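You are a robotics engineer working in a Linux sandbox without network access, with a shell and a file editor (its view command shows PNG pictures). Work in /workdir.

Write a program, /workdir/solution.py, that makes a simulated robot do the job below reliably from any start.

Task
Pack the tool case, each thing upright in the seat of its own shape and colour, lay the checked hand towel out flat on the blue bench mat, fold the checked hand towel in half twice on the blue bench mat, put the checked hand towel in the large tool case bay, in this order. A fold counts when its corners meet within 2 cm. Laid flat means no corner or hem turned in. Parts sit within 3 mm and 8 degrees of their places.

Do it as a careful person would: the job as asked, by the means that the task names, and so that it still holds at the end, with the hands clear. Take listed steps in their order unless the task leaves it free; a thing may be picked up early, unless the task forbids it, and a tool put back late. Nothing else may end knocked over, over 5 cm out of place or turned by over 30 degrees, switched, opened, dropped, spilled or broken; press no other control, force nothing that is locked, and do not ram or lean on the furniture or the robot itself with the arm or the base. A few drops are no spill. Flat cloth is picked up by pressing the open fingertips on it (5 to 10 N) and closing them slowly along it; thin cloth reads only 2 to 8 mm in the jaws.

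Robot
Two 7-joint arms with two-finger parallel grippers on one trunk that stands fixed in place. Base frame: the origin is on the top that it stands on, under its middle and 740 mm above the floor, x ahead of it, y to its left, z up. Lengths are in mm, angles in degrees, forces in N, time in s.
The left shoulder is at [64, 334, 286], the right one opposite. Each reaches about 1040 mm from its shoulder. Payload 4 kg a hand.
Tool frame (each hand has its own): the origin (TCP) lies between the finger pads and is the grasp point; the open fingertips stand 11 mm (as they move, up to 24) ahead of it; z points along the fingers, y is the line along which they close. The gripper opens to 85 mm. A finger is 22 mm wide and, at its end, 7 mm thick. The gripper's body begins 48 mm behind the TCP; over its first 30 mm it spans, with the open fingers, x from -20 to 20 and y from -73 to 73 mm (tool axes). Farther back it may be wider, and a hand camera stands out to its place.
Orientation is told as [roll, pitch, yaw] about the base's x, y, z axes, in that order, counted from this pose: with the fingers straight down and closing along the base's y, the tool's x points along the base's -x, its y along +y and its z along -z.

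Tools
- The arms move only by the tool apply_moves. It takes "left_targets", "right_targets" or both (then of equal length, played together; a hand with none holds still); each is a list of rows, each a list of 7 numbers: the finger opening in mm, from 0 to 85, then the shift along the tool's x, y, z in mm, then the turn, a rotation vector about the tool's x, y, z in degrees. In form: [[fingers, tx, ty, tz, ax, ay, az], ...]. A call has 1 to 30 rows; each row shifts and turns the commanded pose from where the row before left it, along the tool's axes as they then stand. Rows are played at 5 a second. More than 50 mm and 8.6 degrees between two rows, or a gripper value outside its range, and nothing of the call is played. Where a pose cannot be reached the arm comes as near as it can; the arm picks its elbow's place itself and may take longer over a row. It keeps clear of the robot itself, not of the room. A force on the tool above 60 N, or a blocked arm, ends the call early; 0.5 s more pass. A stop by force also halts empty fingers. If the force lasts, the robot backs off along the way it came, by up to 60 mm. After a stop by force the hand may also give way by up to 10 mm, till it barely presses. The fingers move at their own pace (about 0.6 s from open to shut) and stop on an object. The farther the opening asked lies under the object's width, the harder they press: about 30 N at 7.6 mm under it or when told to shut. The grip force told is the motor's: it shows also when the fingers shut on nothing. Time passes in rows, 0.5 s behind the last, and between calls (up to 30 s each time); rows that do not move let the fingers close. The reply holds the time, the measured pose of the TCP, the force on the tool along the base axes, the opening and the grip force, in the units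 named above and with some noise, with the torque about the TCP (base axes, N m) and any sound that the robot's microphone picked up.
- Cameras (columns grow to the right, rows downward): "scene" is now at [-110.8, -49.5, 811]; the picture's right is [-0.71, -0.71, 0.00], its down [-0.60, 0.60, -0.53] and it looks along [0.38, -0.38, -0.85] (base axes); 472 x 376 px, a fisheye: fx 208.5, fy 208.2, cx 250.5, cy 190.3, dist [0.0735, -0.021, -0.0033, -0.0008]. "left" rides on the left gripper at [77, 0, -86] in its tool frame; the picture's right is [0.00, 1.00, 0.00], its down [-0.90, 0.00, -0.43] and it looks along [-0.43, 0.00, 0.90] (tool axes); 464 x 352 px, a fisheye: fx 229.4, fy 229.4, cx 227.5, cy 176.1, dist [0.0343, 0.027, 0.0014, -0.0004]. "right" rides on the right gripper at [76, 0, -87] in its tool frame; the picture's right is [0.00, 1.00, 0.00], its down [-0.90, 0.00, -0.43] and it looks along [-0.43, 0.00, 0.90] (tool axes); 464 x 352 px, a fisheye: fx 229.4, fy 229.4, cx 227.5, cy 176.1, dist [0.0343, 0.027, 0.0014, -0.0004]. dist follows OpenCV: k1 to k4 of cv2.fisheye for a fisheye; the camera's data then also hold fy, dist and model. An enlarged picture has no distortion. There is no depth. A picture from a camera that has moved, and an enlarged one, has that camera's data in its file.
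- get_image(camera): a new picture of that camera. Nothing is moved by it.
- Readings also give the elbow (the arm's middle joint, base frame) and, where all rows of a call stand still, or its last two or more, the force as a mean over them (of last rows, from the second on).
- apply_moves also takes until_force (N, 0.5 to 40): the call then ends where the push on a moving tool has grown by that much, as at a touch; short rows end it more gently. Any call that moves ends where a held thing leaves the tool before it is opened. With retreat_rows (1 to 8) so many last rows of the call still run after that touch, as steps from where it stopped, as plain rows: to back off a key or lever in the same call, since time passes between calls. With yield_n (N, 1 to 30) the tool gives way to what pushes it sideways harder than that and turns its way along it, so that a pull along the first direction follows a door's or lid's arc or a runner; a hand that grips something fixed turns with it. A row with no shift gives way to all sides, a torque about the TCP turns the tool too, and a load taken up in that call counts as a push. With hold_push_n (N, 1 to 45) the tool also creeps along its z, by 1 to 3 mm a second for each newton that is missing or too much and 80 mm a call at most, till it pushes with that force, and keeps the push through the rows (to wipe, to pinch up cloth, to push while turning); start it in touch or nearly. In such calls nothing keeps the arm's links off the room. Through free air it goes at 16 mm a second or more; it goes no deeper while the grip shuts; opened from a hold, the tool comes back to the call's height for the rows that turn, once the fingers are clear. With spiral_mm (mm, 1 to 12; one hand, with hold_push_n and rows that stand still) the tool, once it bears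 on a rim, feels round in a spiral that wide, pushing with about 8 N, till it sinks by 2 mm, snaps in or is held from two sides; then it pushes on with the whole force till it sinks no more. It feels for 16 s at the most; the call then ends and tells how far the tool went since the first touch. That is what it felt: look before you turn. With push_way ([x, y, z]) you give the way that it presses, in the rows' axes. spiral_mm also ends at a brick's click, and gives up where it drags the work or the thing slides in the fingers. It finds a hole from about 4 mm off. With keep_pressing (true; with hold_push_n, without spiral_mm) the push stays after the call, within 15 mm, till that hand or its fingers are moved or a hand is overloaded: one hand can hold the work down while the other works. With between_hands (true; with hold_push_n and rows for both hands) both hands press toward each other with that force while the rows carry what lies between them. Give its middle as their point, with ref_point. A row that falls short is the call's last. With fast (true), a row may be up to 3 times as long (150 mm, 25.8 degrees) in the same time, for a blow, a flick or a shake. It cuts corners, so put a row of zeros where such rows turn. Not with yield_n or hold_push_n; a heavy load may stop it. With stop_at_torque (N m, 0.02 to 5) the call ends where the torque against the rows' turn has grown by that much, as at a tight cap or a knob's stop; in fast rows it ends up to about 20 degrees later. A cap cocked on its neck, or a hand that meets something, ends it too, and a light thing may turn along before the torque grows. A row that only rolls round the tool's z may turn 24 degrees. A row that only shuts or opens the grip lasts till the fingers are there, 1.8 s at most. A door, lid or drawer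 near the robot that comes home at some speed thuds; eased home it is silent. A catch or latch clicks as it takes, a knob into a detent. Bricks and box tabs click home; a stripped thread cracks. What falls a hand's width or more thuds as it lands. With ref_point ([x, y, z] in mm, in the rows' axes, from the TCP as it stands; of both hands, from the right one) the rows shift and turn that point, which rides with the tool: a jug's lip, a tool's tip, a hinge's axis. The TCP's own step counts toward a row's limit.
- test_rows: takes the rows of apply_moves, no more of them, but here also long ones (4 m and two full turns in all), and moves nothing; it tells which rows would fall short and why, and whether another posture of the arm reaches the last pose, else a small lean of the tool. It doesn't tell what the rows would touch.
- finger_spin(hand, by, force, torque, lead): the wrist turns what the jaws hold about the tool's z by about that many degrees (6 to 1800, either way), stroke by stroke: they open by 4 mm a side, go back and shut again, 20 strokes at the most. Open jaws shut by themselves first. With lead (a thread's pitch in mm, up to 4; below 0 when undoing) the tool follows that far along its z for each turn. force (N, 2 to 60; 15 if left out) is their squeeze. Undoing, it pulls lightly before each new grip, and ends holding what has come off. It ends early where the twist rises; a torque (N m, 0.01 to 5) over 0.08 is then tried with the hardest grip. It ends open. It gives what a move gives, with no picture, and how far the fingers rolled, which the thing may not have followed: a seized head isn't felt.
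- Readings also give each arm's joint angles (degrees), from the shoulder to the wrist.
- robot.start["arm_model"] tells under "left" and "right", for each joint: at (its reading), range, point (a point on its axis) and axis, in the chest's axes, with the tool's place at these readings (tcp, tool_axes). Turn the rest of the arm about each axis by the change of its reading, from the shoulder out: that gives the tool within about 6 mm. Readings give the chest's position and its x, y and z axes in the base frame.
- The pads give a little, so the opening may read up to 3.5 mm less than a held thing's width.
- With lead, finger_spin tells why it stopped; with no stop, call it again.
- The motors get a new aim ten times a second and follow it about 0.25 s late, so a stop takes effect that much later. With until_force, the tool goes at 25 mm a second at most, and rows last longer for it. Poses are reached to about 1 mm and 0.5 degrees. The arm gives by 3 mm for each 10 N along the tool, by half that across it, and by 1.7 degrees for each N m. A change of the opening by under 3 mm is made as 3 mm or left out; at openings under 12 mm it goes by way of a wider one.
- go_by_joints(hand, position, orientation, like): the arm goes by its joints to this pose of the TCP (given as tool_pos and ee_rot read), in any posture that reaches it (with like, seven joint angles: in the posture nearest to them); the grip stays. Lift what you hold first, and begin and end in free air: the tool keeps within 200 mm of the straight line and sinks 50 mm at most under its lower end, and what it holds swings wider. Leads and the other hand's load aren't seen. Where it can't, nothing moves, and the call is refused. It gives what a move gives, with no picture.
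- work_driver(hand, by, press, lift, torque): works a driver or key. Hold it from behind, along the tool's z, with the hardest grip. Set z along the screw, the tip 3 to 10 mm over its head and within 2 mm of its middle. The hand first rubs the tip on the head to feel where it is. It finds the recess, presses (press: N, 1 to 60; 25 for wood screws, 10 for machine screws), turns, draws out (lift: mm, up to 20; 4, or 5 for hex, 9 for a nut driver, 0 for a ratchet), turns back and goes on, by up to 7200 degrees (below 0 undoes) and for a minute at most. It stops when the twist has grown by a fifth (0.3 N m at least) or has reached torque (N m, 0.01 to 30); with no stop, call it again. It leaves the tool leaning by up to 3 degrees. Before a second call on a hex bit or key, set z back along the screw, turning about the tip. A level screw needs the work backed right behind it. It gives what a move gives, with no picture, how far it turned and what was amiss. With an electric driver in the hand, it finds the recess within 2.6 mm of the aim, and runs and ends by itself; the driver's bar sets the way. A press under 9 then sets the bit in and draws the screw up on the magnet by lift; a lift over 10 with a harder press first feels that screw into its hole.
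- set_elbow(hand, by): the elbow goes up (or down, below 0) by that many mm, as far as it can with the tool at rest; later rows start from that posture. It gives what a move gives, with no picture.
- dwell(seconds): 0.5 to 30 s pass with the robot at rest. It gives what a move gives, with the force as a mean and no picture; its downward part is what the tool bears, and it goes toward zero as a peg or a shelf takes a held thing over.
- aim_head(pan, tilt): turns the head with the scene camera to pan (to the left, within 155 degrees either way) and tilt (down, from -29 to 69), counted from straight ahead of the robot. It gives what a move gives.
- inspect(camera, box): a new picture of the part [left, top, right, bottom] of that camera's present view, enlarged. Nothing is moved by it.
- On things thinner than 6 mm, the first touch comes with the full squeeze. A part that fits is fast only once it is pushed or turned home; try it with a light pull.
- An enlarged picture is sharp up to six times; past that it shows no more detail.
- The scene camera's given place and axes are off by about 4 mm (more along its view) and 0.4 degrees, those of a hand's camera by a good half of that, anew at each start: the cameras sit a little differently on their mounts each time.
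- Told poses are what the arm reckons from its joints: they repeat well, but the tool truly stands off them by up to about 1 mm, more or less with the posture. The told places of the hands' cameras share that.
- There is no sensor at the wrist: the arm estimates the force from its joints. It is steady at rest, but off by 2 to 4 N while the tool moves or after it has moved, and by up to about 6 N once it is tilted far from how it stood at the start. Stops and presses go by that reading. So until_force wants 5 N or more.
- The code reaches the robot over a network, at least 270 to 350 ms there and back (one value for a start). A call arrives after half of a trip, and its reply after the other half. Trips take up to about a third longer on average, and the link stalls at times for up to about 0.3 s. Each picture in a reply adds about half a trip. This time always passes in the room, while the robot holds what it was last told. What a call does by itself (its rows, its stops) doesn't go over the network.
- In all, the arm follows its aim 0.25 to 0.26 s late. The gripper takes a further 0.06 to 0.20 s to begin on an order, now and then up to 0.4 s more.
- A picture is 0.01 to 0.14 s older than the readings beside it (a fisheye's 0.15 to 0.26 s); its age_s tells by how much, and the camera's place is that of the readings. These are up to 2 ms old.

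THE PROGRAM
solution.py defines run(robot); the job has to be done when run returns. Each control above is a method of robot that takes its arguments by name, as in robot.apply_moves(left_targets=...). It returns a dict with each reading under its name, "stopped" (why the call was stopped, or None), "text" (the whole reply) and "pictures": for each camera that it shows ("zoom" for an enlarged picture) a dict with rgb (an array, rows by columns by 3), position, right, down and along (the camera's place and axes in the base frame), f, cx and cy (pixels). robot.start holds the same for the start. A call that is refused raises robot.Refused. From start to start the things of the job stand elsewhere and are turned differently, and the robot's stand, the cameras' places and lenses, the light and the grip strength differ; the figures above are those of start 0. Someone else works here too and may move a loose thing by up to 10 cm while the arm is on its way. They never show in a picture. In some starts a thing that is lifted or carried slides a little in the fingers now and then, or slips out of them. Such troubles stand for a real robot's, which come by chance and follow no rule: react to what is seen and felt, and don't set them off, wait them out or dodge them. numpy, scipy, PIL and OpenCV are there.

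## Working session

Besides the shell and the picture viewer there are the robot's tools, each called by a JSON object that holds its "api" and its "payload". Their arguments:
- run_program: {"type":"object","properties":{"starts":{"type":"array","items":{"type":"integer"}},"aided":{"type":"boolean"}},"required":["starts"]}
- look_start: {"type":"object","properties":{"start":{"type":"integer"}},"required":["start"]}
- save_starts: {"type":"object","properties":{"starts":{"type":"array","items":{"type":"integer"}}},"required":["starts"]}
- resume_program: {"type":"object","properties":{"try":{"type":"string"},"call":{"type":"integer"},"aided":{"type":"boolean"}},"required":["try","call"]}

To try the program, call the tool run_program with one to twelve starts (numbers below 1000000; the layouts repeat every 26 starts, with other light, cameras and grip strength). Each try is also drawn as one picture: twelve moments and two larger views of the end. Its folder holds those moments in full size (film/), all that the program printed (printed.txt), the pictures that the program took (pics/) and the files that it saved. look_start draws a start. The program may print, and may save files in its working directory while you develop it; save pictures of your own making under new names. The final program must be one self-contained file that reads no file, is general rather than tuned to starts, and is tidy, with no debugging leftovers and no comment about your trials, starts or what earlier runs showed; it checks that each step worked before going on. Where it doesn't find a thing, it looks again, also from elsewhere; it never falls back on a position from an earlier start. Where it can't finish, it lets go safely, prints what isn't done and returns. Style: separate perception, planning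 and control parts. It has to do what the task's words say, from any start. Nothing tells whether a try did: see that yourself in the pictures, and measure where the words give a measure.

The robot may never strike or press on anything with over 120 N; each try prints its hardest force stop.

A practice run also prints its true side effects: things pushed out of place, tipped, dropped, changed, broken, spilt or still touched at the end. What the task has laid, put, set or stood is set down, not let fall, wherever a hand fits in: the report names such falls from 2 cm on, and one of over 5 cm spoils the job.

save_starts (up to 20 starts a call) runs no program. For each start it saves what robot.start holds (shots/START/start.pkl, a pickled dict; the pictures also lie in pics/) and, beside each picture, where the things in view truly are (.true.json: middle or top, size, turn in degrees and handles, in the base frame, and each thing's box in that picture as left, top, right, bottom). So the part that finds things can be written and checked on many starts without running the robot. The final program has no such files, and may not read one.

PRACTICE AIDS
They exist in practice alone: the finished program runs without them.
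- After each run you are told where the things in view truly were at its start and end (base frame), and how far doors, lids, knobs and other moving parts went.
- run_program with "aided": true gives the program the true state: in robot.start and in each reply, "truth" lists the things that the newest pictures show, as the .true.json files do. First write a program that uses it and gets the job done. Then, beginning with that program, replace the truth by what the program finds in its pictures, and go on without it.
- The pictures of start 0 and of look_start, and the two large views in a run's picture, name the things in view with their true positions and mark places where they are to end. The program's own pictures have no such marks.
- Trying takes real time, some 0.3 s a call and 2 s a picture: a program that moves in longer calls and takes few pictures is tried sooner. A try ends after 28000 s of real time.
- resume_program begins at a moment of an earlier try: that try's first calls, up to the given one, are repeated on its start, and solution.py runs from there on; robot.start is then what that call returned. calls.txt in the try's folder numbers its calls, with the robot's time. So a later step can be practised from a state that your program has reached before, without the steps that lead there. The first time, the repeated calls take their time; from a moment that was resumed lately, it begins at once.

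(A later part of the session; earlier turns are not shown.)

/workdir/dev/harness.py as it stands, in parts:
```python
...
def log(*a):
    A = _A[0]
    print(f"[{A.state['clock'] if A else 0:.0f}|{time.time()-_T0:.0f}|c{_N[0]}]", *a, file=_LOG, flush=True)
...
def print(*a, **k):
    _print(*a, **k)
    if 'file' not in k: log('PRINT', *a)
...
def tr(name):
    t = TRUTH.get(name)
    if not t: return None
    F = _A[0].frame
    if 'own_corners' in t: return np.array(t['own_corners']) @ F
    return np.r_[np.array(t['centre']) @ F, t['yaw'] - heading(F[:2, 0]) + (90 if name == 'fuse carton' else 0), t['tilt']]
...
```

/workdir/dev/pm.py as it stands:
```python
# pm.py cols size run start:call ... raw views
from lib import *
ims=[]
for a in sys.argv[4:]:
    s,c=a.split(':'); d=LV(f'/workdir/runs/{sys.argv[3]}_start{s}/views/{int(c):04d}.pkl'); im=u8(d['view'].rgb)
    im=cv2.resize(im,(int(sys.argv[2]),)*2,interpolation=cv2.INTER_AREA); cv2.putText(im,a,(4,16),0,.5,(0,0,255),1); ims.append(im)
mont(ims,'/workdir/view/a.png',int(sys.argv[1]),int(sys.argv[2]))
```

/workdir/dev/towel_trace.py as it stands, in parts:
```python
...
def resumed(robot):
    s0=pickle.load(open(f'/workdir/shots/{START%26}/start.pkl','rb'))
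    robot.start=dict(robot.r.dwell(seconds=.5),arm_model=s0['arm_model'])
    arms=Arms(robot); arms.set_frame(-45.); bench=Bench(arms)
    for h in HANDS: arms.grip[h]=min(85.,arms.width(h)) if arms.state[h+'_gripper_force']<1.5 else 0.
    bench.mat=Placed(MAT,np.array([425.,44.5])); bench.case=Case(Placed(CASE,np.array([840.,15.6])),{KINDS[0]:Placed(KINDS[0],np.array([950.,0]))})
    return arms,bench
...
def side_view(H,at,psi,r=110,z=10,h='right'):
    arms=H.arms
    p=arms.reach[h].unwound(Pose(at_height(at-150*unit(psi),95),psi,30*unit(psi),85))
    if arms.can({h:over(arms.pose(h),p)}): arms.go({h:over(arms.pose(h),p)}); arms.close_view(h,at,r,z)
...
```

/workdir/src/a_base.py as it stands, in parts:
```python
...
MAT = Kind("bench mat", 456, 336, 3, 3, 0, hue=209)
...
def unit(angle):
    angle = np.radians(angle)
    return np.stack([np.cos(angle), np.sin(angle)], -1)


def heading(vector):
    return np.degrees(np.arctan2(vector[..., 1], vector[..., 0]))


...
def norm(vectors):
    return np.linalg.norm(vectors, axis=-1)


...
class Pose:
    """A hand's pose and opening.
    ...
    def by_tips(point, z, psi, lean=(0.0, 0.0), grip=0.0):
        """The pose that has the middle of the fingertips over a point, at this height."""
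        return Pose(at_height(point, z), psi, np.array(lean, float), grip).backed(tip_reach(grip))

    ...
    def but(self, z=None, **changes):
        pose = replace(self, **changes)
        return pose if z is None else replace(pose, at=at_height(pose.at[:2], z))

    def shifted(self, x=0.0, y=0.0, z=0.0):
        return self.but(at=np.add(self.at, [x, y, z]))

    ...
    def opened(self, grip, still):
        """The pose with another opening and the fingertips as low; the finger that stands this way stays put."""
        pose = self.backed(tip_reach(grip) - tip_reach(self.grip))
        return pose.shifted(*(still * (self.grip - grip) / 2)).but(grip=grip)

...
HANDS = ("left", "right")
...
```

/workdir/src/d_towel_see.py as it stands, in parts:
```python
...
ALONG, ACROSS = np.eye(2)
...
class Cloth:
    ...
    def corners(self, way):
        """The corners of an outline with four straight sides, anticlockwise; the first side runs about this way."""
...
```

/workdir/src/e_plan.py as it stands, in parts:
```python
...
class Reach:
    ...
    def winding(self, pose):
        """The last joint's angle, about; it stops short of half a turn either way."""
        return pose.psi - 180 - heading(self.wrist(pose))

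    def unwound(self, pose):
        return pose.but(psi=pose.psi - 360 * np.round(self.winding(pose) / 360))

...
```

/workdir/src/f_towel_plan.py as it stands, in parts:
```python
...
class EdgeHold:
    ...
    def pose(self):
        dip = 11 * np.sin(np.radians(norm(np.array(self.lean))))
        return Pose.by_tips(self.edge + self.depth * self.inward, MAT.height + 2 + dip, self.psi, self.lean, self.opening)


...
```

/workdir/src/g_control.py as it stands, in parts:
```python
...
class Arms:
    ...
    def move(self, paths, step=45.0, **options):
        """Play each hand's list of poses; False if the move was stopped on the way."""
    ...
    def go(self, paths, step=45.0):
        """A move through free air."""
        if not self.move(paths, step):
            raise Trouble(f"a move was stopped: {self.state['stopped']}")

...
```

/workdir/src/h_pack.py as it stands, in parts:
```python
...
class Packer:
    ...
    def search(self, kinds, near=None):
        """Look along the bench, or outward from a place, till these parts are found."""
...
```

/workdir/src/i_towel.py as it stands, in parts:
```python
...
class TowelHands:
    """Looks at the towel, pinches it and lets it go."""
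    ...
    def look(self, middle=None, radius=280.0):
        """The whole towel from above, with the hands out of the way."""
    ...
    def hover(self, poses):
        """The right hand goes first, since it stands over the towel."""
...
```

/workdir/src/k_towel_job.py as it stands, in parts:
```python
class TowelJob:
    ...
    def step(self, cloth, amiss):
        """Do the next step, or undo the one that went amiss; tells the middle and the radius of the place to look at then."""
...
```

```bash
cd /workdir; cat dev/harness.py dev/towel_trace.py dev/tail_full.py dev/tail_towel.py dev/build.sh; cat dev/lib.py; ls dev | tr '\n' ' '
```

```text
# ---------------------------------------------------------------- dev harness
import os, pickle, time, traceback, sys
np.set_printoptions(precision=1, suppress=True, linewidth=220)
cv2.setNumThreads(1)
START = int(os.getcwd().split('start')[-1]) if 'start' in os.getcwd() else 0
_LOG = open('log.txt', 'w'); _T0 = time.time(); _A = [None]; _N = [0]; TRUTH = {}
def log(*a):
    A = _A[0]
    print(f"[{A.state['clock'] if A else 0:.0f}|{time.time()-_T0:.0f}|c{_N[0]}]", *a, file=_LOG, flush=True)
_print = print
def print(*a, **k):
    _print(*a, **k)
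    if 'file' not in k: log('PRINT', *a)
def _caller():
    f = sys._getframe(2); names = []
    while f and len(names) < 3:
        if f.f_code.co_name not in ('go', 'move', '_move', 'run', '<lambda>', '_w', 'dev'): names.append(f.f_code.co_name)
        f = f.f_back
    return '<'.join(names[:2])
class Spy:
    def __init__(s, r): s.r = r; s.start = r.start; s.Refused = r.Refused; s.last = None; s.note(r.start)
    def note(s, o):
        for t in o.get('truth', None) or []: TRUTH[t['name']] = t
        s.last = o
    def __getattr__(s, n):
        f = getattr(s.r, n)
        def g(**k):
            _N[0] += 1
            o = f(**k); s.note(o); return o
        return g
_init = Arms.__init__
def _i(s, r): _init(s, r); _A[0] = s
Arms.__init__ = _i
_mv = Arms.move
def _move(s, paths, step=45.0, **o):
    ok = _mv(s, paths, step, **o)
    extra = [l for l in s.state['text'].split('\n') if l and not l.startswith(('clock', 'left_', 'right_', 'chest', 'head', 'left joints', 'right joints', 'truth'))]
    log(_caller(), *[f"{h[0]} {s.pose(h).vector()} e{(s.pose(h).vector()-paths[h][-1].vector())[:4]} w{s.width(h)} gf{s.state[h+'_gripper_force']} F{s.force(h)} j{np.round(s.state[h+'_joint angles']).astype(int).tolist()} el{(np.array(s.state[h+'_elbow'])@s.frame)[1]:.0f}" for h in paths], (s.state['stopped'] or '')[:90], *[e[:150] for e in extra if not e.startswith('stopped')])
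    return ok
Arms.move = _move
_re = Arms.raise_elbow
def _r(s, h):
    a = s.state[h+'_joint angles']; _re(s, h); b = s.state[h+'_joint angles']
    if a is not b: log('elbow', h, np.round(a), np.round(b), s.pose(h).vector())
Arms.raise_elbow = _r
_te = Arms.tuck_left_elbow
def _t(s):
    a = s.state['left_joint angles']; _te(s); b = s.state['left_joint angles']
    if a is not b: log('elbow tuck', np.round(a), np.round(b), s.pose('left').vector())
Arms.tuck_left_elbow = _t
_can = Arms.can
def _c(s, paths):
    ok = _can(s, paths)
    if not ok: log('cannot', _caller(), [p.vector().round().astype(int).tolist() for h in paths for p in paths[h][:3]], s.robot.last['text'][:260].replace('\n', ' '))
    return ok
Arms.can = _c
def tr(name):
    t = TRUTH.get(name)
    if not t: return None
    F = _A[0].frame
    if 'own_corners' in t: return np.array(t['own_corners']) @ F
    return np.r_[np.array(t['centre']) @ F, t['yaw'] - heading(F[:2, 0]) + (90 if name == 'fuse carton' else 0), t['tilt']]
os.makedirs('views', exist_ok=True)
def _wrapview(name):
    f = getattr(Arms, name)
    def _w(s, *a, **k):
        v = f(s, *a, **k); who = _caller(); fresh = {t['name']: t for t in s.robot.last.get('truth', None) or []}
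        pickle.dump(dict(picture=v.picture, position=v.position, axes=v.axes, solids=v.in_the_way, truth=fresh, frame=s.frame, who=who, args=a, pose={h: s.pose(h).vector() for h in HANDS}), open(f'views/{_N[0]:04d}.pkl', 'wb'))
        t = fresh.get('checked hand towel')
        log('view', who, a[0], *([np.round(tr(t['name'])).astype(int).tolist(), 'open', t['lies_open'], 'top', t['top_z']] if t and SHOW_TOWEL[0] else []))
        return v
    setattr(Arms, name, _w)
SHOW_TOWEL = [False]
_wrapview('wide_view'); _wrapview('close_view')
def _show(p):
    if not isinstance(p, Placed): return p
    t = tr(p.kind.name) if p.kind.name != 'bench mat' else None
    return f"{p.kind.name} {p.at} yaw {p.yaw:.1f} foot {p.foot:.1f} s{p.score:.2f}" + (f" TRUE {t} err {p.at-t[:2]} {wrap(p.yaw-t[3],180):.1f}" if t is not None else '')
def trace(name, show=_show, owner=None):
    f = getattr(owner, name) if owner else globals()[name]
    def _w(*a, **k):
        o = f(*a, **k)
        if o is not None and (owner or sys._getframe(1).f_code.co_name not in ('find_part', 'find_seats', '<dictcomp>', 'find_case') or name == 'mount_error'): log(' ', name, show(o))
        return o
    if owner: setattr(owner, name, _w)
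    else: globals()[name] = _w
for _n in ('find_part', 'fit_thing', 'fit_seat', 'find_large'): trace(_n)
trace('find_seats', lambda o: [(k.name.split()[1], p.at.round(1).tolist(), round(p.score, 2)) for k, p in o.items()])
trace('mount_error', lambda o: (o[0].round(2).tolist(), [(k.name.split()[1], p.round(1).tolist()) for k, p in o[1].items()]))
trace('plan', lambda t: f"{t.grip.part.kind.name} grip {t.grip.pose.vector()} -> {t.pose().vector()} cost {t.grip.cost:.1f}/{t.cost:.1f} seated {t.seated}", Packer)
_run = globals().get('run')
def run(robot):
    try: (globals().get('dev') or _run)(Spy(robot))
    except BaseException:
        log(traceback.format_exc()); _print(traceback.format_exc()[-130:])
    log('end, cpu', time.process_time())
RUN = int(os.path.basename(os.getcwd())[:3]) if 'start' in os.getcwd() else 0
SHOW_TOWEL[0]=True
trace('plan',lambda o:f"{o[0].name} worth {o[0].worth:.2f} "+' '.join(f"{p.at} s{p.tip.sure:.1f} dtrue {norm(tr('checked hand towel')[:,:2]-p.tip.at).min() if TRUTH else -1:.0f}" for p in o[0].pinches if p.tip)+f" body {o[0].body}",Spreader)
trace('look',lambda c:f"spread {c.spread:.2f} flat {c.lies_flat()} rect {np.hstack(rectangle(c.outline))}",TowelHands)
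trace('correction',lambda s:s,TowelHands)
def resumed(robot):
    s0=pickle.load(open(f'/workdir/shots/{START%26}/start.pkl','rb'))
    robot.start=dict(robot.r.dwell(seconds=.5),arm_model=s0['arm_model'])
    arms=Arms(robot); arms.set_frame(-45.); bench=Bench(arms)
    for h in HANDS: arms.grip[h]=min(85.,arms.width(h)) if arms.state[h+'_gripper_force']<1.5 else 0.
    bench.mat=Placed(MAT,np.array([425.,44.5])); bench.case=Case(Placed(CASE,np.array([840.,15.6])),{KINDS[0]:Placed(KINDS[0],np.array([950.,0]))})
    return arms,bench
def corners_now(tag=''):
    if not TRUTH: return log('CORNERS',tag)
    c=tr('checked hand towel'); t=TRUTH['checked hand towel']; d=norm(c[:,None]-c[None]); d2=norm(c[:,None,:2]-c[None,:,:2]); near=d<70
    log('CORNERS',tag,np.round(c).astype(int).tolist(),f"gap3 {d[near].max():.0f} gap2 {d2[near].max():.0f} open {t['lies_open']} top {t['top_z']}")
trace('sighted',lambda s:s.edge,TowelHands)
trace('slide',lambda s:'',Spreader)
def rel(tag):
    if TRUTH.get('checked hand towel'): log('AT',tag,np.round(tr('checked hand towel')).astype(int).tolist(),[(_A[0].width(h),round(_A[0].state[h+'_gripper_force'])) for h in HANDS])
def _after(name):
    f=getattr(TowelHands,name)
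    def _w(s,*a,**k):
        try: return f(s,*a,**k)
        finally:
            g=sys._getframe(1); names=[]
            while g: names.append(g.f_code.co_name); g=g.f_back
            w=[n for n in names if n in('fold_lengthwise','fold_across','stow')]
            if w: rel(w[0][-6:]+' '+name)
    setattr(TowelHands,name,_w)
for _n in('pinch','gather','carry','release'): _after(_n)
def side_view(H,at,psi,r=110,z=10,h='right'):
    arms=H.arms
    p=arms.reach[h].unwound(Pose(at_height(at-150*unit(psi),95),psi,30*unit(psi),85))
    if arms.can({h:over(arms.pose(h),p)}): arms.go({h:over(arms.pose(h),p)}); arms.close_view(h,at,r,z)
def pairs(tag,body):
    """offset of the upper corner from the lower one: outward, sideways(+u or +v), dz"""
    c=tr('checked hand towel'); d=norm(c[:,None]-c[None])+np.eye(4)*999; o=[]
    for i in np.argsort(c[:,0]):
        j=np.argmin(d[i])
        if (i,j) not in o and (j,i) not in o: o.append((i,j))
    log('PAIRS',tag,[(int(i),int(j),np.round(c[i]).astype(int).tolist(),np.round(c[j]-c[i]).astype(int).tolist()) for i,j in o],'top',TRUTH['checked hand towel']['top_z'])
def scene_snap(arms,at,r=130,z=10):
    if not hasattr(arms,'sv'): arms.sv=arms._view(arms.robot.get_image(camera='scene')['pictures']['scene'],'scene')
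    px=arms.sv.pixels(at_height(at+r*unit(np.arange(0,360,45.)),z)); c=px.mean(0); s=max(np.ptp(px,axis=0).max(),60)/2
    arms.robot.inspect(camera='scene',box=[int(x) for x in (*(c-s),*(c+s))])
def pat(H,spots,psi,o=70,f=8):
    arms=H.arms
    P={h:arms.reach[h].eased(arms.reach[h].unwound(Pose(at_height(a,MAT.height+tip_reach(o)+6),psi,grip=o)),12) for h,a in spots.items()}
    arms.go({h:[p.shifted(z=35)] for h,p in P.items()})
    arms.move({h:[p.shifted(z=-4)] for h,p in P.items()},8.,until_force=f)
    arms.go({h:[p.shifted(z=35)] for h,p in P.items()})
def profile(H,at):
    arms=H.arms; p=arms.reach['left'].unwound(Pose(at_height(at-[55,0],110),0.,30*ALONG,85))
    if arms.can({'left':[p]}): arms.go({'left':[p]}); arms.close_view('left',at,75,10)
trace('lower',lambda h:f'contact {h:.1f}',Packer)
def _tum(p):
    t=tr(p.kind.name)
    return f"{p.kind.name} mid {p.middle} tilt {p.tilt():.0f} s{p.score:.2f} TRUE {t}"
trace('locate',_tum,Rescuer); trace('examine',_tum,Rescuer)
_rt=Rescuer.right
def _right(s,part,way,things):
    log('RIGHT',part.kind.name,'pick',way.pick.vector(),'w',way.width,'put',way.put.vector(),'after tilt',round(way.after.tilt()),'cost',round(way.cost,1)); return _rt(s,part,way,things)
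Rescuer.right=_right
_sv=Rescuer.shove
def _shove(s,part,things): log('SHOVE',part.kind.name); return _sv(s,part,things)
Rescuer.shove=_shove
_sh=TowelJob.shows
def _shows(s,c,k):
    o=_sh(s,c,k); q=c.corners(ALONG)
    if o or k>1: corners_now(f'step{k} {o} sides {norm(np.roll(q,-1,0)-q).round().astype(int).tolist()}')
    return o
TowelJob.shows=_shows
_rng=np.random.default_rng(START+RUN*100); _go=Arms.go
DROPS=1; CAP=950
_drop=[KINDS[i] for i in _rng.permutation(8)[:DROPS]]
def _go2(s,paths,step=45.):
    if _N[0]>CAP: raise KeyError('cap')
    f=sys._getframe(1)
    if f.f_code.co_name=='take' and step==35.:
        t=f.f_locals['transfer']; k=t.grip.part.kind; P=f.f_locals['self']
        if k in _drop:
            _drop.remove(k)
            line=s._steps({'right':paths['right']+[t.pose().but(z=paths['right'][-1].at[2])]},35.,7.)['right'][1:]
            ok=[i for i,p in enumerate(line) if i>1 and (P.bench.case.body.beyond(p.at[:2])<25 or _rng.random()<.25)] or [len(line)-1]
            i=_rng.choice(ok); rows=line[:i]+[p.but(grip=min(85,t.grip.width+7)) for p in (line[i:]+[line[-1]]*3)[:3]]
            s.move({'right':rows},45.); log('DROPPED',k.name,tr(k.name)); raise Trouble('dropped')
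    return _go(s,paths,step)
Arms.go=_go2
_pr=Packer.run
def _prun(s):
    SHOW_TOWEL[0]=False; _pr(s); SHOW_TOWEL[0]=True; log('PACKED',len(s.packed),list(s.tries.values()))
Packer.run=_prun
trace('sits_in',lambda o:o)
_sh=TowelJob.shows
def _shows(s,c,k):
    o=_sh(s,c,k); q=c.corners(ALONG)
    if o or k>1: corners_now(f'step{k} {o} sides {norm(np.roll(q,-1,0)-q).round().astype(int).tolist()}')
    elif c.spread>.85 and TRUTH: t=tr('checked hand towel'); log('NEARLY',np.round(t).astype(int).tolist(),norm(np.roll(q,-1,0)-q).round().astype(int).tolist(),[round(c.turned_in(x)) for x in q],TRUTH['checked hand towel']['lies_open'])
    return o
TowelJob.shows=_shows
def begin(robot):
    arms=Arms(robot); bench=Bench(arms); bench.find_mat(); bench.park('left'); bench.find_case()
    return arms,bench
def dev(robot):
    arms,bench=begin(robot); J=TowelJob(bench); n=[0]; st=J.step; sh=J.shows; cycles=[0]
    VARIANT()
    def step(c,a):
        n[0]+=1
        if n[0]>LIMIT and J.done==0: raise KeyError('enough')
        return st(c,a)
    def shows(c,k):
        o=sh(c,k)
        if k==5 and o:
            cycles[0]+=1
            if n[0]<AGAIN: return False
        return o
    J.step=step; J.shows=shows
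    try: J.run()
    except (Trouble,KeyError) as t: print(t)
    print(J.done,n[0],cycles[0])
LIMIT,AGAIN=21,14
def VARIANT(): pass
#!/bin/bash
# build.sh [tail file]: dev build; build.sh final: clean build
cd /workdir
if [ "$1" = final ]; then cat src/*.py > solution.py; else cat src/*.py dev/harness.py dev/towel_trace.py $1 > solution.py; fi
python3 -m py_compile solution.py
import sys,pickle,glob,json,time,numpy as np,cv2
sys.path.insert(0,'/workdir/dev'); from util import B,load; from mont import mont
exec(''.join(open(f).read() for f in sorted(glob.glob('/workdir/src/*.py'))))
cv2.setNumThreads(1)
np.set_printoptions(precision=2,suppress=True,linewidth=200)
def V(p): return View(p,np.array(p['position'])@B,B.T@np.array([p['right'],p['down'],p['along']]).T)
def truth(T,k):
    t=T[k.name]; return np.r_[(np.array(t['centre'])@B)[:2],t['yaw']+45+(90 if k.name=='fuse carton' else 0)]
def u8(a): return np.clip(a,0,255).astype(np.uint8)[:,:,::-1].copy()
def LV(f):
    d=pickle.load(open(f,'rb')); d['view']=View(d['picture'],d['position'],d['axes'],d['solids']); return d
def TR(d,name):
    t=d['truth'].get(name); F=d['frame']
    if not t: return None
    if 'own_corners' in t: return np.array(t['own_corners'])@F
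    return np.r_[np.array(t['centre'])@F,t['yaw']-heading(F[:2,0])+(90 if name=='fuse carton' else 0),t['tilt']]
build.sh curl.py cv.py ed.py f1.py f1b.py f2.py fits.pkl flats.py folds.py g.sh harness.py hems.py hems2.py hems3.py last.sh lib.py mk.sh mont.py ns.py nv.py oview.py pm.py rs.py seq.py sheet.py show.sh sm.py sm2.py sum.py sum.sh t1.py t10.py t2.py t3.py t4.py t5.py t6.py t7.py t8.py t9.py t_.py t_f2.py t_iron.py t_stow.py tail_drop.py tail_flat.py tail_full.py tail_pack.py tail_rescue.py tail_towel.py tail_x.py tf.py tn.py towel_trace.py tp.py tt.py tv.py tw.py util.py x1.py xfold.py xlib.py xm.py 
```

```bash
cd /workdir; ls runs | sed 's/_start.*//' | sort | uniq -c | tail -14 | tr '\n' ' '; echo; cat dev/f2.py | head -30; grep -h -E "CORNERS|AT " runs/118_start208/log.txt | cut -c1-210
```

```text
     12 105      12 106       1 107       1 108       1 109       1 110      12 111       1 112      12 113       1 114       1 115      12 116      12 117      12 118 
import sys,glob,re,numpy as np
J=lambda x:str(x.tolist() if hasattr(x,'tolist') else x).replace(' ','')
rows=[]
for r in sys.argv[1:]:
  for d in sorted(glob.glob(f'/workdir/runs/{r}_*'),key=lambda d:int(d.split('start')[1])):
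    at=[]; P=[]; strip=None
    for l in open(d+'/log.txt'):
        if m:=re.search(r' AT across (\w+) (\[\[.*\]\]) (.*)',l): at.append((m[1],np.array(eval(m[2])),eval(m[3])))
        elif m:=re.search(r'\] press<fold_across .* r \[(.*?)\] e.*F\[(.*?)\]',l): P=np.array(m[1].split(),float)
        elif m:=re.search(r'\|c(\d+)\] CORNERS step(\d) (\w)\w+ sides (\[.*?\]) (\[\[.*\]\]) gap3',l):
            q=np.array(eval(m[5]))
            if len(at)>4:
                D=np.linalg.norm(q[:,None]-q[None],axis=2).max()
                rows.append((D,f"{d.split('/')[-1]}:{m[1]} gap {D:.0f} off-centre {P[0]-strip[:,0].mean():.1f} depth {P[1]-strip[:,1].mean():.0f} z {P[2]:.1f} R "+' '.join(f'{a[2][1][0]}/{a[2][1][1]}' for a in at[2:6])+' L '+' '.join(f'{a[2][0][0]}' for a in at[:6:2])))
            at=[]; strip=q
for _,s in sorted(rows): print(s)
[730|802|c428] CORNERS step1 True sides [390, 277, 395, 276] [[224, 203, 6], [229, -71, 7], [619, -68, 5], [616, 203, 9]] gap3 0 gap2 0 open 1.0 top 14.0
[768|827|c446] CORNERS step2 True sides [388, 276, 396, 277] [[223, 203, 4], [230, -72, 7], [619, -68, 5], [618, 205, 8]] gap3 0 gap2 0 open 1.0 top 10.0
[789|844|c455] AT thwise pinch [[223, 183, 4], [229, -52, 8], [622, -49, 5], [620, 188, 7]] [(2.9, 11), (2.9, 14)]
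[792|851|c456] AT thwise carry [[226, -34, 18], [231, -38, 19], [621, -47, 24], [622, -34, 22]] [(2.9, 10), (2.9, 13)]
[797|858|c458] AT thwise carry [[227, -5, 8], [231, -9, 6], [622, -5, 5], [622, -1, 4]] [(2.9, 11), (2.9, 14)]
[800|865|c459] AT thwise carry [[226, 42, 7], [230, 42, 10], [621, 43, 13], [622, 42, 4]] [(2.9, 10), (2.9, 13)]
[804|873|c461] AT thwise release [[226, 42, 7], [230, 42, 10], [621, 43, 13], [622, 42, 4]] [(33.5, 0), (33.5, 0)]
[812|877|c466] CORNERS step3 True sides [398, 140, 394, 138] [[226, 42, 7], [230, 42, 10], [621, 43, 13], [622, 42, 4]] gap3 9 gap2 4 open 0.51 top 13.0
[837|911|c475] AT across gather [[231, 59, 7], [235, 59, 10], [617, 60, 13], [619, 58, 4]] [(3.6, 8), (40.8, 1)]
[839|916|c476] AT across carry [[231, 64, 7], [235, 63, 9], [615, 70, 13], [617, 68, 4]] [(3.6, 8), (40.8, 0)]
[844|928|c477] AT across gather [[243, 59, 7], [248, 59, 11], [602, 62, 12], [606, 61, 4]] [(3.6, 8), (3.9, 44)]
[846|934|c478] AT across carry [[255, 56, 7], [260, 56, 10], [590, 56, 13], [593, 55, 4]] [(3.6, 8), (3.9, 44)]
[849|942|c479] AT across carry [[498, 49, 32], [496, 53, 38], [529, 63, 34], [516, 55, 28]] [(3.6, 8), (3.9, 44)]
[852|951|c481] AT across carry [[455, 46, 4], [443, 48, 5], [485, 52, 11], [476, 48, 4]] [(3.6, 8), (3.9, 44)]
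[856|962|c482] AT across carry [[426, 51, 4], [418, 51, 4], [428, 53, 16], [432, 50, 9]] [(3.6, 8), (3.9, 43)]
[860|968|c484] AT across release [[426, 51, 4], [418, 51, 4], [429, 53, 16], [433, 51, 9]] [(34.1, 0), (34.1, 0)]
[869|973|c489] CORNERS step4 True sides [202, 140, 201, 139] [[426, 51, 4], [418, 51, 4], [429, 53, 16], [433, 51, 9]] gap3 16 gap2 15 open 0.26 top 19.0
[884|994|c496] AT stow gather [[424, 53, 4], [415, 54, 4], [426, 56, 16], [430, 53, 9]] [(34.1, 0), (8.1, 34)]
[895|1028|c498] AT stow carry [[676, -321, 79], [709, -295, 63], [703, -346, 81], [691, -331, 72]] [(34.1, 0), (5.2, 44)]
[905|1060|c500] AT stow carry [[683, -66, 8], [718, -89, 6], [688, -65, 19], [688, -69, 9]] [(34.1, 0), (4.7, 44)]
[909|1070|c502] AT stow release [[683, -66, 8], [718, -89, 6], [688, -65, 18], [689, -70, 9]] [(34.1, 0), (34.1, 0)]
[914|1073|c507] CORNERS step5 True sides [150, 188, 136, 203] [[683, -66, 8], [718, -89, 6], [688, -65, 18], [689, -70, 9]] gap3 42 gap2 42 open 0.26 top 29.0
```

```bash
cd /workdir; sed -n 1,75p src/e_plan.py; sed -n 1,110p src/b_see.py
```

```text
# =============================================================================
# Planning: reach, room for the fingers, and grips on the parts
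# =============================================================================

class Reach:
    """A quick guess of what an arm reaches, from its shoulder, its links and its wrist."""

    def __init__(self, model, chest_position, chest_axes):
        points = np.array(model["point"], float)
        self.shoulder = chest_position + chest_axes @ np.r_[points[0, :2], points[1, 2]]
        self.hand_length = norm(np.array(model["tcp"]) - points[5])
        upper, fore = norm(points[3] - points[1]), norm(points[5] - points[3])
        self.longest = upper + fore
        self.shortest = np.sqrt(upper ** 2 + fore ** 2 + 2 * upper * fore * unit(model["range"][3][1])[0])

    def wrist(self, pose):
        return pose.backed(self.hand_length).at - self.shoulder

    def spare(self, pose):
        """How far the wrist stays from the nearest and farthest that it can be."""
        distance = norm(self.wrist(pose))
        return min(distance - self.shortest, self.longest - distance)

    def winding(self, pose):
        """The last joint's angle, about; it stops short of half a turn either way."""
        return pose.psi - 180 - heading(self.wrist(pose))

    def unwound(self, pose):
        return pose.but(psi=pose.psi - 360 * np.round(self.winding(pose) / 360))

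    def eased(self, pose, spare=25.0):
        """The pose with as little more lean as brings it well into reach."""
        outward = unit(heading(pose.at[:2] - self.shoulder[:2]))
        far = norm(self.wrist(pose)) > (self.shortest + self.longest) / 2
        for lean in np.arange(0.0, 50.0, 2.0):
            eased = pose.but(lean=pose.lean + outward * (lean if far else -lean))
            if self.spare(eased) >= spare:
                break
        return eased


@lru_cache(maxsize=64)
def hand_solids(opening):
    """Points round each pad, each finger's links, the gripper's body and the camera, in the tool's axes."""
    def finger(side, rises):
        return np.array([(x * (11 if rise < 35 else 20), side * (opening / 2 + out), tip_reach(opening) - rise)
                         for rise in rises for x in (-1, 0, 1) for out in (0, np.interp(rise, (15, 48), (7.5, 31)))])

    def across(*places):
        return np.array([(x, y, z) for x, z in places for y in (-35, 0, 35)], float)

    return ([finger(side, rises) for side in (-1, 1) for rises in ((0, 8, 15), (15, 23, 31, 40, 48, 62))]
            + [across((-20, -48), (20, -48), (-38, -80), (38, -80)), across((60, -70), (92, -80))])


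def clearance(pose, things):
    """The least gap between the hand, with the space between its fingertips, and upright things or the bench."""
    jaws = at_height(np.outer(np.linspace(-0.5, 0.5, 20), [0, pose.grip]), tip_reach(pose.grip))
    local = np.vstack([*hand_solids(pose.grip), jaws])
    points = pose.at + local @ pose.axes().T
    least = points[local[:, 2] < -20, 2].min() - MAT.height - 5
    for thing in things:
        beside, above = thing.beyond(points[:, :2]), points[:, 2] - thing.foot - thing.kind.height
        least = min(least, np.maximum(beside, above).min())
    return least


@dataclass(eq=False)
class Grip:
    """A way to take a part: the hand's pose at it, open, and the part's width between the fingers."""
    part: Placed
    pose: Pose
    width: float


# =============================================================================
# Perception: pictures and plan views
# =============================================================================

class View:
    """A picture with its camera's place and axes (right, down, along) in the bench frame.

    in_the_way holds clouds of points, each round a solid that hides what lies behind it.
    """

    def __init__(self, picture, position, axes, in_the_way=()):
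        self.picture, self.position, self.axes, self.in_the_way = picture, position, axes, in_the_way
        self.wide = picture.get("model") == "fisheye"

    @cached_property
    def clear(self):
        clear = np.zeros(self.rgb.shape[:2], np.uint8)
        clear[3:-3, 3:-3] = 1
        for solid in self.in_the_way:
            hull = cv2.convexHull(np.clip(self.pixels(solid), -9000, 9000).astype(np.int32))
            cv2.fillConvexPoly(clear, hull, 0)
            cv2.polylines(clear, [hull], True, 0, int(self.picture["f"] / 18))
        return clear > 0

    @cached_property
    def rgb(self):
        return np.ascontiguousarray(self.picture["rgb"], np.float32)

    @cached_property
    def bench(self):
        """The colour of the bare bench in this picture's light, or a usual one if none shows."""
        small = self.rgb[::4, ::4]
        warmth, light = chroma(small)[..., 0], brightness(small)
        bare = (light > np.percentile(light, 95) - 0.4) & (warmth > 0.03) & (warmth < 0.45)
        if bare.mean() < (0.04 if self.wide else 0.17):
            return np.float32([[[1.0, 0.92, 0.76]]]) * np.percentile(small.max(-1), 97)
        return np.median(small[bare], 0)[None, None]

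    def corrected(self, error):
        turn = Rotation.from_rotvec(error[3:], degrees=True).as_matrix()
        return View(self.picture, self.position + self.axes @ error[:3], self.axes @ turn, self.in_the_way)

    def pixels(self, points):
        x, y, z = np.moveaxis((points - self.position) @ self.axes, -1, 0)
        lens = self.picture
        if self.wide:
            radius = np.hypot(x, y) + 1e-9
            angle = np.arctan2(radius, z)
            bent = angle * (1 + sum(k * angle ** (2 * i + 2) for i, k in enumerate(lens["dist"])))
            scale = np.where(angle < 1.2, bent, 3 * angle) / radius
        else:
            scale = 1 / np.maximum(z, 1e-3)
        return np.stack([lens["cx"] + lens["f"] * x * scale,
                         lens["cy"] + lens.get("fy", lens["f"]) * y * scale], -1)

    def shows(self, points):
        last = np.array(self.clear.shape[::-1]) - 1
        columns, rows = np.moveaxis(np.clip(self.pixels(points), 0, last).astype(int), -1, 0)
        return self.clear[rows, columns]


class Plan:
    """A view redrawn as seen from straight above, true to scale at height z."""

    def __init__(self, view, middle, size, z, step):
        self.view, self.z, self.step = view, z, step
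        self.corner = np.asarray(middle, float) - np.asarray(size) / 2
        columns, rows = np.ceil(np.broadcast_to(size, 2) / step).astype(int)
        self.grid = self.corner + step * np.stack(np.meshgrid(np.arange(columns), np.arange(rows)), -1)
        points = at_height(self.grid, z)
        pixels = view.pixels(points).astype(np.float32)
        self.rgb = cv2.remap(view.rgb, pixels, None, cv2.INTER_LINEAR, borderMode=cv2.BORDER_REPLICATE)
        self.seen = view.shows(points)

    def blur(self, image, sigma):
        return cv2.GaussianBlur(np.asarray(image, np.float32), (0, 0), sigma / self.step)

    def disc(self, diameter):
        size = int(diameter / self.step) // 2 * 2 + 1
        return cv2.getStructuringElement(cv2.MORPH_ELLIPSE, (size, size))

    def closed(self, mask, gap):
        return cv2.morphologyEx(mask.astype(np.uint8), cv2.MORPH_CLOSE, self.disc(gap)) > 0

    def bridged(self, image, gap):
        """A grey image with its dips filled in, where they are narrower than the gap."""
        return cv2.morphologyEx(image.astype(np.float32), cv2.MORPH_CLOSE, self.disc(gap))

    def opened(self, mask, width):
        return cv2.morphologyEx(mask.astype(np.uint8), cv2.MORPH_OPEN, self.disc(width)) > 0

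    def sample(self, image, points):
        cells = ((points - self.corner) / self.step).astype(np.float32)
        flat = cells.reshape(-1, cells.shape[-2], 2)
        values = cv2.remap(np.asarray(image, np.float32), flat, None, cv2.INTER_LINEAR)
        return values.reshape(cells.shape[:-1] + np.shape(image)[2:])

    def where(self, points, z):
        """Where points that lie at another height show in this plan."""
        eye = self.view.position
        scale = (eye[2] - self.z) / (eye[2] - np.asarray(z, float))
        return eye[:2] + (points - eye[:2]) * scale[..., None]

    def blobs(self, mask, least_area):
        """Outer contours of a mask's patches, the largest first."""
        found, _ = cv2.findContours(mask.astype(np.uint8), cv2.RETR_EXTERNAL, cv2.CHAIN_APPROX_NONE)
        contours = [self.corner + self.step * c[:, 0].astype(float) for c in found]
        return sorted((c for c in contours if area(c) >= least_area), key=area, reverse=True)
```

```bash
cd /workdir; cat > dev/cyc.py <<'E'
import sys,glob,re,numpy as np
J=lambda x:str(x.tolist() if hasattr(x,'tolist') else x).replace(' ','')
def gap(q): return np.linalg.norm(q[:,None]-q[None],axis=2).max()
for r in sys.argv[1:]:
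  for d in sorted(glob.glob(f'/workdir/runs/{r}_*'),key=lambda d:int(d.split('start')[1])):
    s='';W=[];order=None;last=None
    for l in open(d+'/log.txt'):
        if m:=re.search(r' AT (across|stow) (\w+) (\[\[.*\]\]) (.*)',l): W.append(eval(m[4])[1][0])
        elif m:=re.search(r'\|c(\d+)\] CORNERS step(\d) (\w)\w+ sides (\[.*?\]) (\[\[.*\]\]) gap3',l):
            q=np.array(eval(m[5])); k=int(m[2]); sd=eval(m[4])
            if last==m[1]: continue
            last=m[1]
            if k<=2 and m[3]=='T':
                c=q.mean(0); order=[int(np.argmax((q-c)[:,:2]@w)) for w in ((-1,-1),(-1,1),(1,1),(1,-1))]
                if k==1:
                    if '|' in s: print(s)
                    s=f"{d.split('/')[-1].replace('_start','/')}:{m[1]} z"+J(q[order,2])
                else: s+='>'+J(q[order,2])
            elif order and k==3: q=q[order]; s+=f" |{m[3]} {gap(q[:2]):.0f},{gap(q[2:]):.0f}"
            elif order and k>=4 and len(W)>3:
                q=q[order]; rel=np.c_[q[:,:2]-np.median(q[:,:2],0),q[:,2]].round().astype(int)
                s+=f" |{m[3]} w{W[2] if k==4 else W[0]}/{W[-2]} G{gap(q):.0f}"+(f" {J(rel)[1:-1]} s{J(sd)}" if gap(q)>15 else '')
            W=[]
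    if '|' in s: print(s)
E
python3 dev/cyc.py 113 116 117 118
```

```text
113/0:150 z[14,4,4,4]>[11,4,4,4] |T 8,2 |T w6.8/6.5 G7
113/1:190 z[10,4,4,4]>[5,4,4,4] |T 2,1 |T w5.1/4.7 G10 |T w7.4/6.6 G18 [6,-4,6],[6,-2,8],[-10,2,9],[-6,4,11] s[152,189,120,184]
113/3:321 z[16,6,19,4]>[16,6,16,4] |T 18,2 |T w6.4/4.8 G13 |T w14.7/7.7 G10
113/4:186 z[6,4,4,13]>[6,4,4,13] |T 3,12 |T w3.7/4.1 G17 [-2,-2,4],[4,2,4],[2,-4,9],[-2,2,19] s[200,142,202,139] |T w9.2/8.2 G16 [-1,0,6],[1,-1,7],[-2,0,10],[5,2,21] s[133,197,134,167]
113/7:133 z[4,4,8,21]>[4,4,4,11] |T 3,7 |F w5.1/2.4 G97 [-9,-44,6],[7,52,4],[35,36,7],[-7,-36,13] s[197,168,226,136]
113/8:289 z[4,4,7,20]>[4,4,4,17] |T 5,9 |F w6.7/4.1 G26 [-13,-4,10],[6,4,4],[7,4,7],[-6,-6,25] s[211,142,199,139]
113/9:181 z[4,4,4,5]>[4,4,4,4] |T 2,3 |T w6.4/4.8 G13 |T w7.0/6.4 G11
113/10:181 z[11,4,6,4]>[9,4,7,4] |T 7,5 |F w3.8/2.9 G120 [-12,-21,4],[12,21,10],[28,72,12],[-12,-41,4] s[196,187,225,139]
113/11:133 z[4,4,4,5]>[4,4,4,4] |T 2,2 |F w4.0/2.5 G101 [-9,-38,4],[5,62,4],[29,32,9],[-5,-32,5] s[194,174,228,136]
113/11:346 z[4,4,4,4]>[4,4,4,4] |T 2,2 |T w3.2/3.6 G13 |T w6.8/6.8 G15
113/17:130 z[4,15,4,4]>[4,9,4,4] |T 1,2 |T w5.2/4.8 G11
113/17:305 z[11,4,4,19]>[12,4,4,17] |T 1,13 |F w6.4/4.8 G26 [-3,6,4],[-1,16,5],[8,-6,4],[1,-6,19] s[204,153,195,136]
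113/18:153 z[4,4,4,7]>[4,4,4,6] |T 2,4 |T w6.0/4.1 G14
116/2:131 z[4,4,4,9]>[4,4,4,6] |T 2,5 |T w7.2/4.8 G13
116/4:170 z[4,4,4,4]>[4,4,4,4] |T 2,4 |T w6.8/6.5 G9
116/5:171 z[6,4,9,4]>[5,4,5,4] |T 2,3 |T w6.5/4.0 G24 [-11,-8,7],[6,8,4],[4,3,7],[-4,-3,8] s[206,141,200,137]
116/10:117 z[4,4,4,22]>[4,4,4,9] |T 3,8 |T w6.1/5.8 G14 |T w9.6/8.3 G15 [-4,-1,6],[-2,1,8],[2,-2,9],[4,1,18] s[137,190,134,166]
116/15:223 z[4,20,11,13]>[4,17,10,12] |T 3,11 |T w6.0/5.2 G24 [-9,-8,4],[-4,-2,7],[4,2,8],[5,4,19] s[203,146,200,137]
116/21:88 z[7,4,4,4]>[7,4,4,4] |T 5,2 |T w4.5/4.5 G8
116/22:144 z[6,16,5,4]>[4,14,4,4] |T 5,3 |T w3.9/3.9 G14
116/23:154 z[25,16,19,16]>[15,13,13,9] |T 13,5 |F w3.6/3.6 G16 [-10,-2,4],[-2,-8,6],[4,4,6],[2,2,15] s[205,151,199,135]
116/24:133 z[4,4,4,4]>[4,4,4,4] |T 3,3 |T w6.4/5.2 G8
118/200:405 z[8,4,25,4]>[9,4,21,4] |T 3,2 |T w5.1/5.1 G17 [-6,-2,4],[2,0,4],[9,6,4],[-2,0,10] s[205,139,201,136] |T w15.0/8.8 G18 [2,-2,6],[-3,0,6],[2,0,8],[-2,14,13] s[136,196,136,193]
118/202:611 z[8,4,4,7]>[7,4,4,7] |T 2,5 |F w5.5/5.1 G19 [-10,0,4],[6,12,4],[4,-2,7],[-4,0,14] s[206,140,200,137]
118/203:493 z[4,4,4,4]>[5,4,4,4] |T 3,3 |T w4.1/4.4 G14 |T w8.0/6.8 G9
118/204:620 z[5,11,14,22]>[4,10,12,20] |T 8,26 |T w5.0/4.3 G30 [-14,10,11],[4,-6,15],[2,-8,18],[-2,6,38] s[198,140,202,139] |T w13.9/5.9 G63 [2,1,11],[-3,-1,14],[-2,-1,15],[3,62,16] s[135,192,139,164]
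118/205:462 z[4,7,4,4]>[4,4,4,4] |T 2,2 |T w6.2/4.3 G9 |T w10.1/6.6 G8
118/206:475 z[4,4,4,4]>[6,6,4,4] |T 4,5 |F w3.1/3.5 G12
118/206:633 z[4,4,4,4]>[4,4,4,4] |T 6,6 |F w3.1/3.5 G11
118/206:791 z[10,4,16,8]>[11,4,13,8] |T 5,9 |F w4.5/4.5 G45 [-38,6,4],[-4,-17,4],[4,3,4],[5,-3,14] s[200,147,201,134]
118/207:477 z[4,9,8,4]>[4,11,7,4] |T 5,2 |T w8.3/6.5 G23 [-10,-11,6],[6,5,4],[4,2,5],[-4,-2,12] s[205,140,201,139] |T w13.3/11.5 G20 [-2,-3,8],[0,0,10],[0,0,13],[6,12,17] s[134,196,131,193]
118/208:428 z[7,6,9,5]>[7,4,8,5] |T 5,9 |T w3.9/3.9 G16 [-10,0,4],[-2,0,4],[6,0,9],[2,2,16] s[202,140,201,139] |T w8.1/4.7 G42 [30,-21,6],[-6,2,8],[0,-2,9],[0,3,18] s[150,188,136,203]
118/209:470 z[15,4,12,14]>[14,5,9,13] |T 11,10 |T w6.9/5.1 G18 [-8,-2,4],[-2,0,6],[3,2,7],[2,0,19] s[202,140,200,137] |T w7.2/6.3 G19 [-2,-4,6],[-7,0,9],[2,0,12],[4,0,24] s[144,191,130,191]
118/210:418 z[11,4,4,4]>[9,4,4,4] |T 6,3 |T w6.4/5.2 G12 |T w11.6/6.7 G8
118/211:541 z[16,4,24,15]>[10,4,19,15] |T 6,15 |T w3.5/3.1 G62 [-50,25,4],[-1,-4,4],[2,1,7],[1,-1,29] s[202,140,199,135] |T w12.9/7.4 G21 [0,10,6],[0,-3,6],[0,1,7],[0,-1,24] s[135,193,136,178]
```

```bash
cd /workdir; cat > dev/tail_x.py <<'E'
def cz(tag):
    log('CZ',tag); c=tr('checked hand towel'); m=c.mean(0); o=[int(np.argmax((c-m)[:,:2]@w)) for w in ((-1,-1),(1,-1),(1,1),(-1,1))]
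    print(tag,c[o].round().astype(int).tolist(),TRUTH['checked hand towel']['top_z'])
def decurl(H,cloth,pair,over,opening,close,push):
    arms=H.arms; corners=cloth.corners(ALONG)
    outward=unit(heading(sum(unit(heading(corners-np.roll(corners,s,0))) for s in (1,-1))))
    P={};W={}
    for h,i in zip(HANDS,pair):
        w=outward[i]; at=corners[i]-(over+opening/2)*w
        opts=[arms.reach[h].unwound(Pose.by_tips(at,MAT.height+2,heading(w)+s,grip=opening)) for s in (90,-90)]
        P[h]=min(opts,key=lambda p:abs(arms.reach[h].winding(p))); W[h]=w
    H.hover(P)
    arms.go({h:[P[h].shifted(*(-9*W[h]),26)] for h in P})
    arms.move({h:[P[h].shifted(z=-1)] for h in P},5.,until_force=10)
    rows={}
    for h in P:
        p=arms.pose(h); rows[h]=[p]*4+[p.opened(g,-W[h]) for g in np.linspace(opening,opening-close,5)[1:]]; rows[h]+=[rows[h][-1]]*2
    arms.move(rows,hold_push_n=push); cz('closed')
    arms.move({h:[arms.pose(h).but(grip=arms.grip[h]+4).shifted(z=4),arms.pose(h).but(z=120,grip=arms.grip[h]+4)] for h in P},25.)
def dev(robot):
    arms,bench=resumed(robot); H=TowelHands(bench)
    cloth=H.look(bench.mat.at); cz('start'); print(cloth.corners(ALONG).round().tolist())
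    for at,psi in ((cloth.corners(ALONG)[1],135.),(cloth.corners(ALONG)[2],225.)): side_view(H,at,psi,50)
    for pair in ((0,1),(3,2)): decurl(H,cloth,pair,4.,44.,14.,8)
    cloth=H.look(bench.mat.at); cz('after')
    for at,psi in ((cloth.corners(ALONG)[1],135.),(cloth.corners(ALONG)[2],225.)): side_view(H,at,psi,50)
E
dev/build.sh dev/tail_x.py; grep -n "step1 True" runs/116_start23/log.txt | cut -c1-150
```

```text
132:[292|419|c154] CORNERS step1 True sides [388, 276, 390, 276] [[228, 183, 16], [230, -76, 25], [621, -84, 16], [625, 181, 19]] gap3 0 gap2 0 open 1
```

{"api": "resume_program", "payload": {"try": "116_start23", "call": 154, "aided": true}}

```text
start 23: the program ran to its end; ended at 358 s after 38 calls; force stops 0; side effects: none; picture: runs/119_start23/film.png
truly, at the start (base frame, mm): solder reel middle [173.0, -417.0, 15.0], turned -93.0 degrees; signal finder middle [244.0, -508.0, 17.0], turned 17.0 degrees; flux tin middle [375.0, -582.0, 11.0], turned -139.0 degrees; aerial splitter middle [306.0, -613.0, 14.0], turned -160.0 degrees; fuse carton middle [439.0, -711.0, 12.0], turned 113.0 degrees; tape roll middle [470.0, -785.0, 10.0], turned 112.0 degrees; meter battery middle [538.0, -748.0, 9.0], turned 92.0 degrees; power adaptor middle [568.0, -824.0, 23.0], turned -154.0 degrees; checked hand towel middle [713.0, -187.0, 24.0], its own corners [[728.0, -272.0, 1.0], [586.0, -213.0, 2.0], [663.0, -126.0, 23.0], [730.0, -200.0, 45.0]], 23% lying open; blue bench mat top [332.0, -269.0, 3.0], turned -45.0 degrees; large tool case bay top [552.0, -530.0, 5.0], turned -45.0 degrees
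truly, at the end (base frame, mm): solder reel middle [173.0, -417.0, 15.0], turned -93.0 degrees; signal finder middle [244.0, -508.0, 17.0], turned 17.0 degrees; flux tin middle [375.0, -582.0, 11.0], turned -139.0 degrees; aerial splitter middle [306.0, -613.0, 14.0], turned -160.0 degrees; fuse carton middle [439.0, -711.0, 12.0], turned 113.0 degrees; tape roll middle [470.0, -785.0, 10.0], turned 112.0 degrees; meter battery middle [538.0, -748.0, 9.0], turned 92.0 degrees; power adaptor middle [568.0, -824.0, 23.0], turned -154.0 degrees; checked hand towel middle [340.0, -263.0, 5.0], its own corners [[296.0, -35.0, 10.0], [111.0, -214.0, 25.0], [383.0, -497.0, 15.0], [575.0, -307.0, 8.0]], 100% lying open; blue bench mat top [332.0, -269.0, 3.0], turned -45.0 degrees; large tool case bay top [552.0, -530.0, 5.0], turned -45.0 degrees; tool case middle [605.0, -583.0, 18.0], turned -45.0 degrees
start [[230, -76, 25], [621, -82, 16], [624, 183, 19], [228, 184, 16]] 25.0
[[235.0, -85.0], [619.0, -83.0], [619.0, 190.0], [234.0, 188.0]]
closed [[230, -76, 25], [621, -82, 16], [624, 183, 19], [228, 184, 16]] 25.0
closed [[230, -73, 25], [622, -81, 15], [617, 182, 3], [238, 179, 3]] 25.0
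after [[230, -73, 25], [622, -81, 15], [624, 190, 8], [234, 185, 10]] 25.0
```

```bash
cd /workdir; grep -E "decurl|hover" runs/119_start23/log.txt | cut -c1-420 | head -8; ls runs/119_start23/views; cat dev/nv.py
```

```text
[312|311|c13] hover<decurl r [601.7 -63.9 116.6 225.3   0.1   0.1  44. ] e[ 0.6  0.5 -0.1  0.1] w44.5 gf0.0 F[-0.4 -0.6 -0.8] j[-22, 22, 3, 120, -2, 37, 26] el-134 
[315|313|c14] hover<decurl l [243.1 -45.7 127.6 137.7   0.1   0.3  44. ] e[-10.3  20.6  10.9   2.4] w43.2 gf0.1 F[ 0.4  0.6 -0.1] j[94, 42, 22, 82, -16, 60, 19] el66  left hand out of reach, approached as far as the arm can: row 11 (row 11: the arm would meet the other arm; short by 26.0 mm and 3.0 degrees)
[316|313|c15] decurl<<module> l [246.6 -47.7 116.  137.8   0.1   0.1  44. ] e[-13.1  12.1  63.3   2.5] w43.2 gf0.1 F[-0.4  0.9  1. ] j[94, 43, 22, 82, -17, 58, 19] el63 r [597.9 -60.7  84.  225.2  -0.1   0.1  44. ] e[ 3.3 -2.6 31.3  0. ] w44.5 gf0.1 F[ 0.6 -0.2 -0.1] j[-22, 26, 2, 123, -2, 31, 26] el-121  left hand out of reach, approached as far as the arm can: row 1 (row 1: the arm would meet the other arm; short b
[319|315|c16] decurl<<module> l [246.5 -47.7 115.8 137.7   0.2   0.1  44. ] e[-6.9 18.6 90.1  2.4] w43.2 gf0.1 F[-0.1  0.9  1. ] j[94, 43, 22, 82, -17, 58, 19] el63 r [597.9 -61.1  81.6 225.2   0.1   0.1  44. ] e[-3.1  3.3 55.9  0. ] w44.5 gf0.1 F[0.3 0.4 0.8] j[19, 39, 62, 125, -50, 47, 75] el47  left hand out of reach, approached as far as the arm can: row 1 (row 1: the arm would meet the other arm; short by 5.0 mm
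[322|316|c17] decurl<<module> l [251.1 -43.5  99.2 137.4   0.1   0.1  30. ] e[ -0.3  -0.8 -18.2  -0.3] w29.6 gf0.1 F[-0.4 -0.5  1.6] j[93, 44, 21, 83, -17, 56, 20] el61 r [593.4 -56.4  70.4 225.2  -0.1  -0.   30. ] e[  0.4  -0.3 -12.8  -0. ] w30.4 gf0.1 F[-0.8 -1.3  0.4] j[19, 40, 60, 125, -51, 45, 76] el51 
[324|317|c18] decurl<<module> l [251.  -43.3 119.2 137.4   0.1   0.1  34. ] e[-0.1  0.2 -0.8  0. ] w33.5 gf0.1 F[ 0.9 -0.5  1. ] j[93, 43, 21, 82, -16, 59, 19] el67 r [592.9 -56.5 120.1 225.2  -0.1   0.1  34. ] e[-0.5 -0.1  0.1  0. ] w34.5 gf0.0 F[2.1 0.7 0.5] j[24, 34, 67, 122, -42, 51, 68] el30 
[328|319|c19] hover<decurl r [601.8 172.2 116.5 315.3   0.   -0.3  44. ] e[ 0.7  0.3 -0.2  0.1] w43.6 gf0.0 F[-0.3  0.8  0.7] j[23, 38, 32, 94, -23, 54, 108] el52 
[332|321|c21] hover<decurl l [251.5 170.6 115.9 225.4   0.   -0.3  44. ] e[-0.5  0.6 -0.8  0.1] w43.6 gf0.0 F[ 0.  -0.4 -0.5] j[87, 38, 44, 102, -33, 54, -29] el107 
0005.pkl
0007.pkl
0011.pkl
0032.pkl
0036.pkl
import sys,glob,os,subprocess
a=[]
for x in sys.argv[4:]:
    s,c=x.split(':'); v=sorted(int(os.path.basename(f)[:4]) for f in glob.glob(f'/workdir/runs/{sys.argv[3]}_start{s}/views/*.pkl')); a.append(f'{s}:{min(v,key=lambda n:abs(n-int(c)))}')
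subprocess.run(['python3','pm.py',*sys.argv[1:4],*a])
```

```bash
cd /workdir/dev; python3 nv.py 4 330 119 23:7 23:11 23:32 23:36
```

```text
(no output)
```

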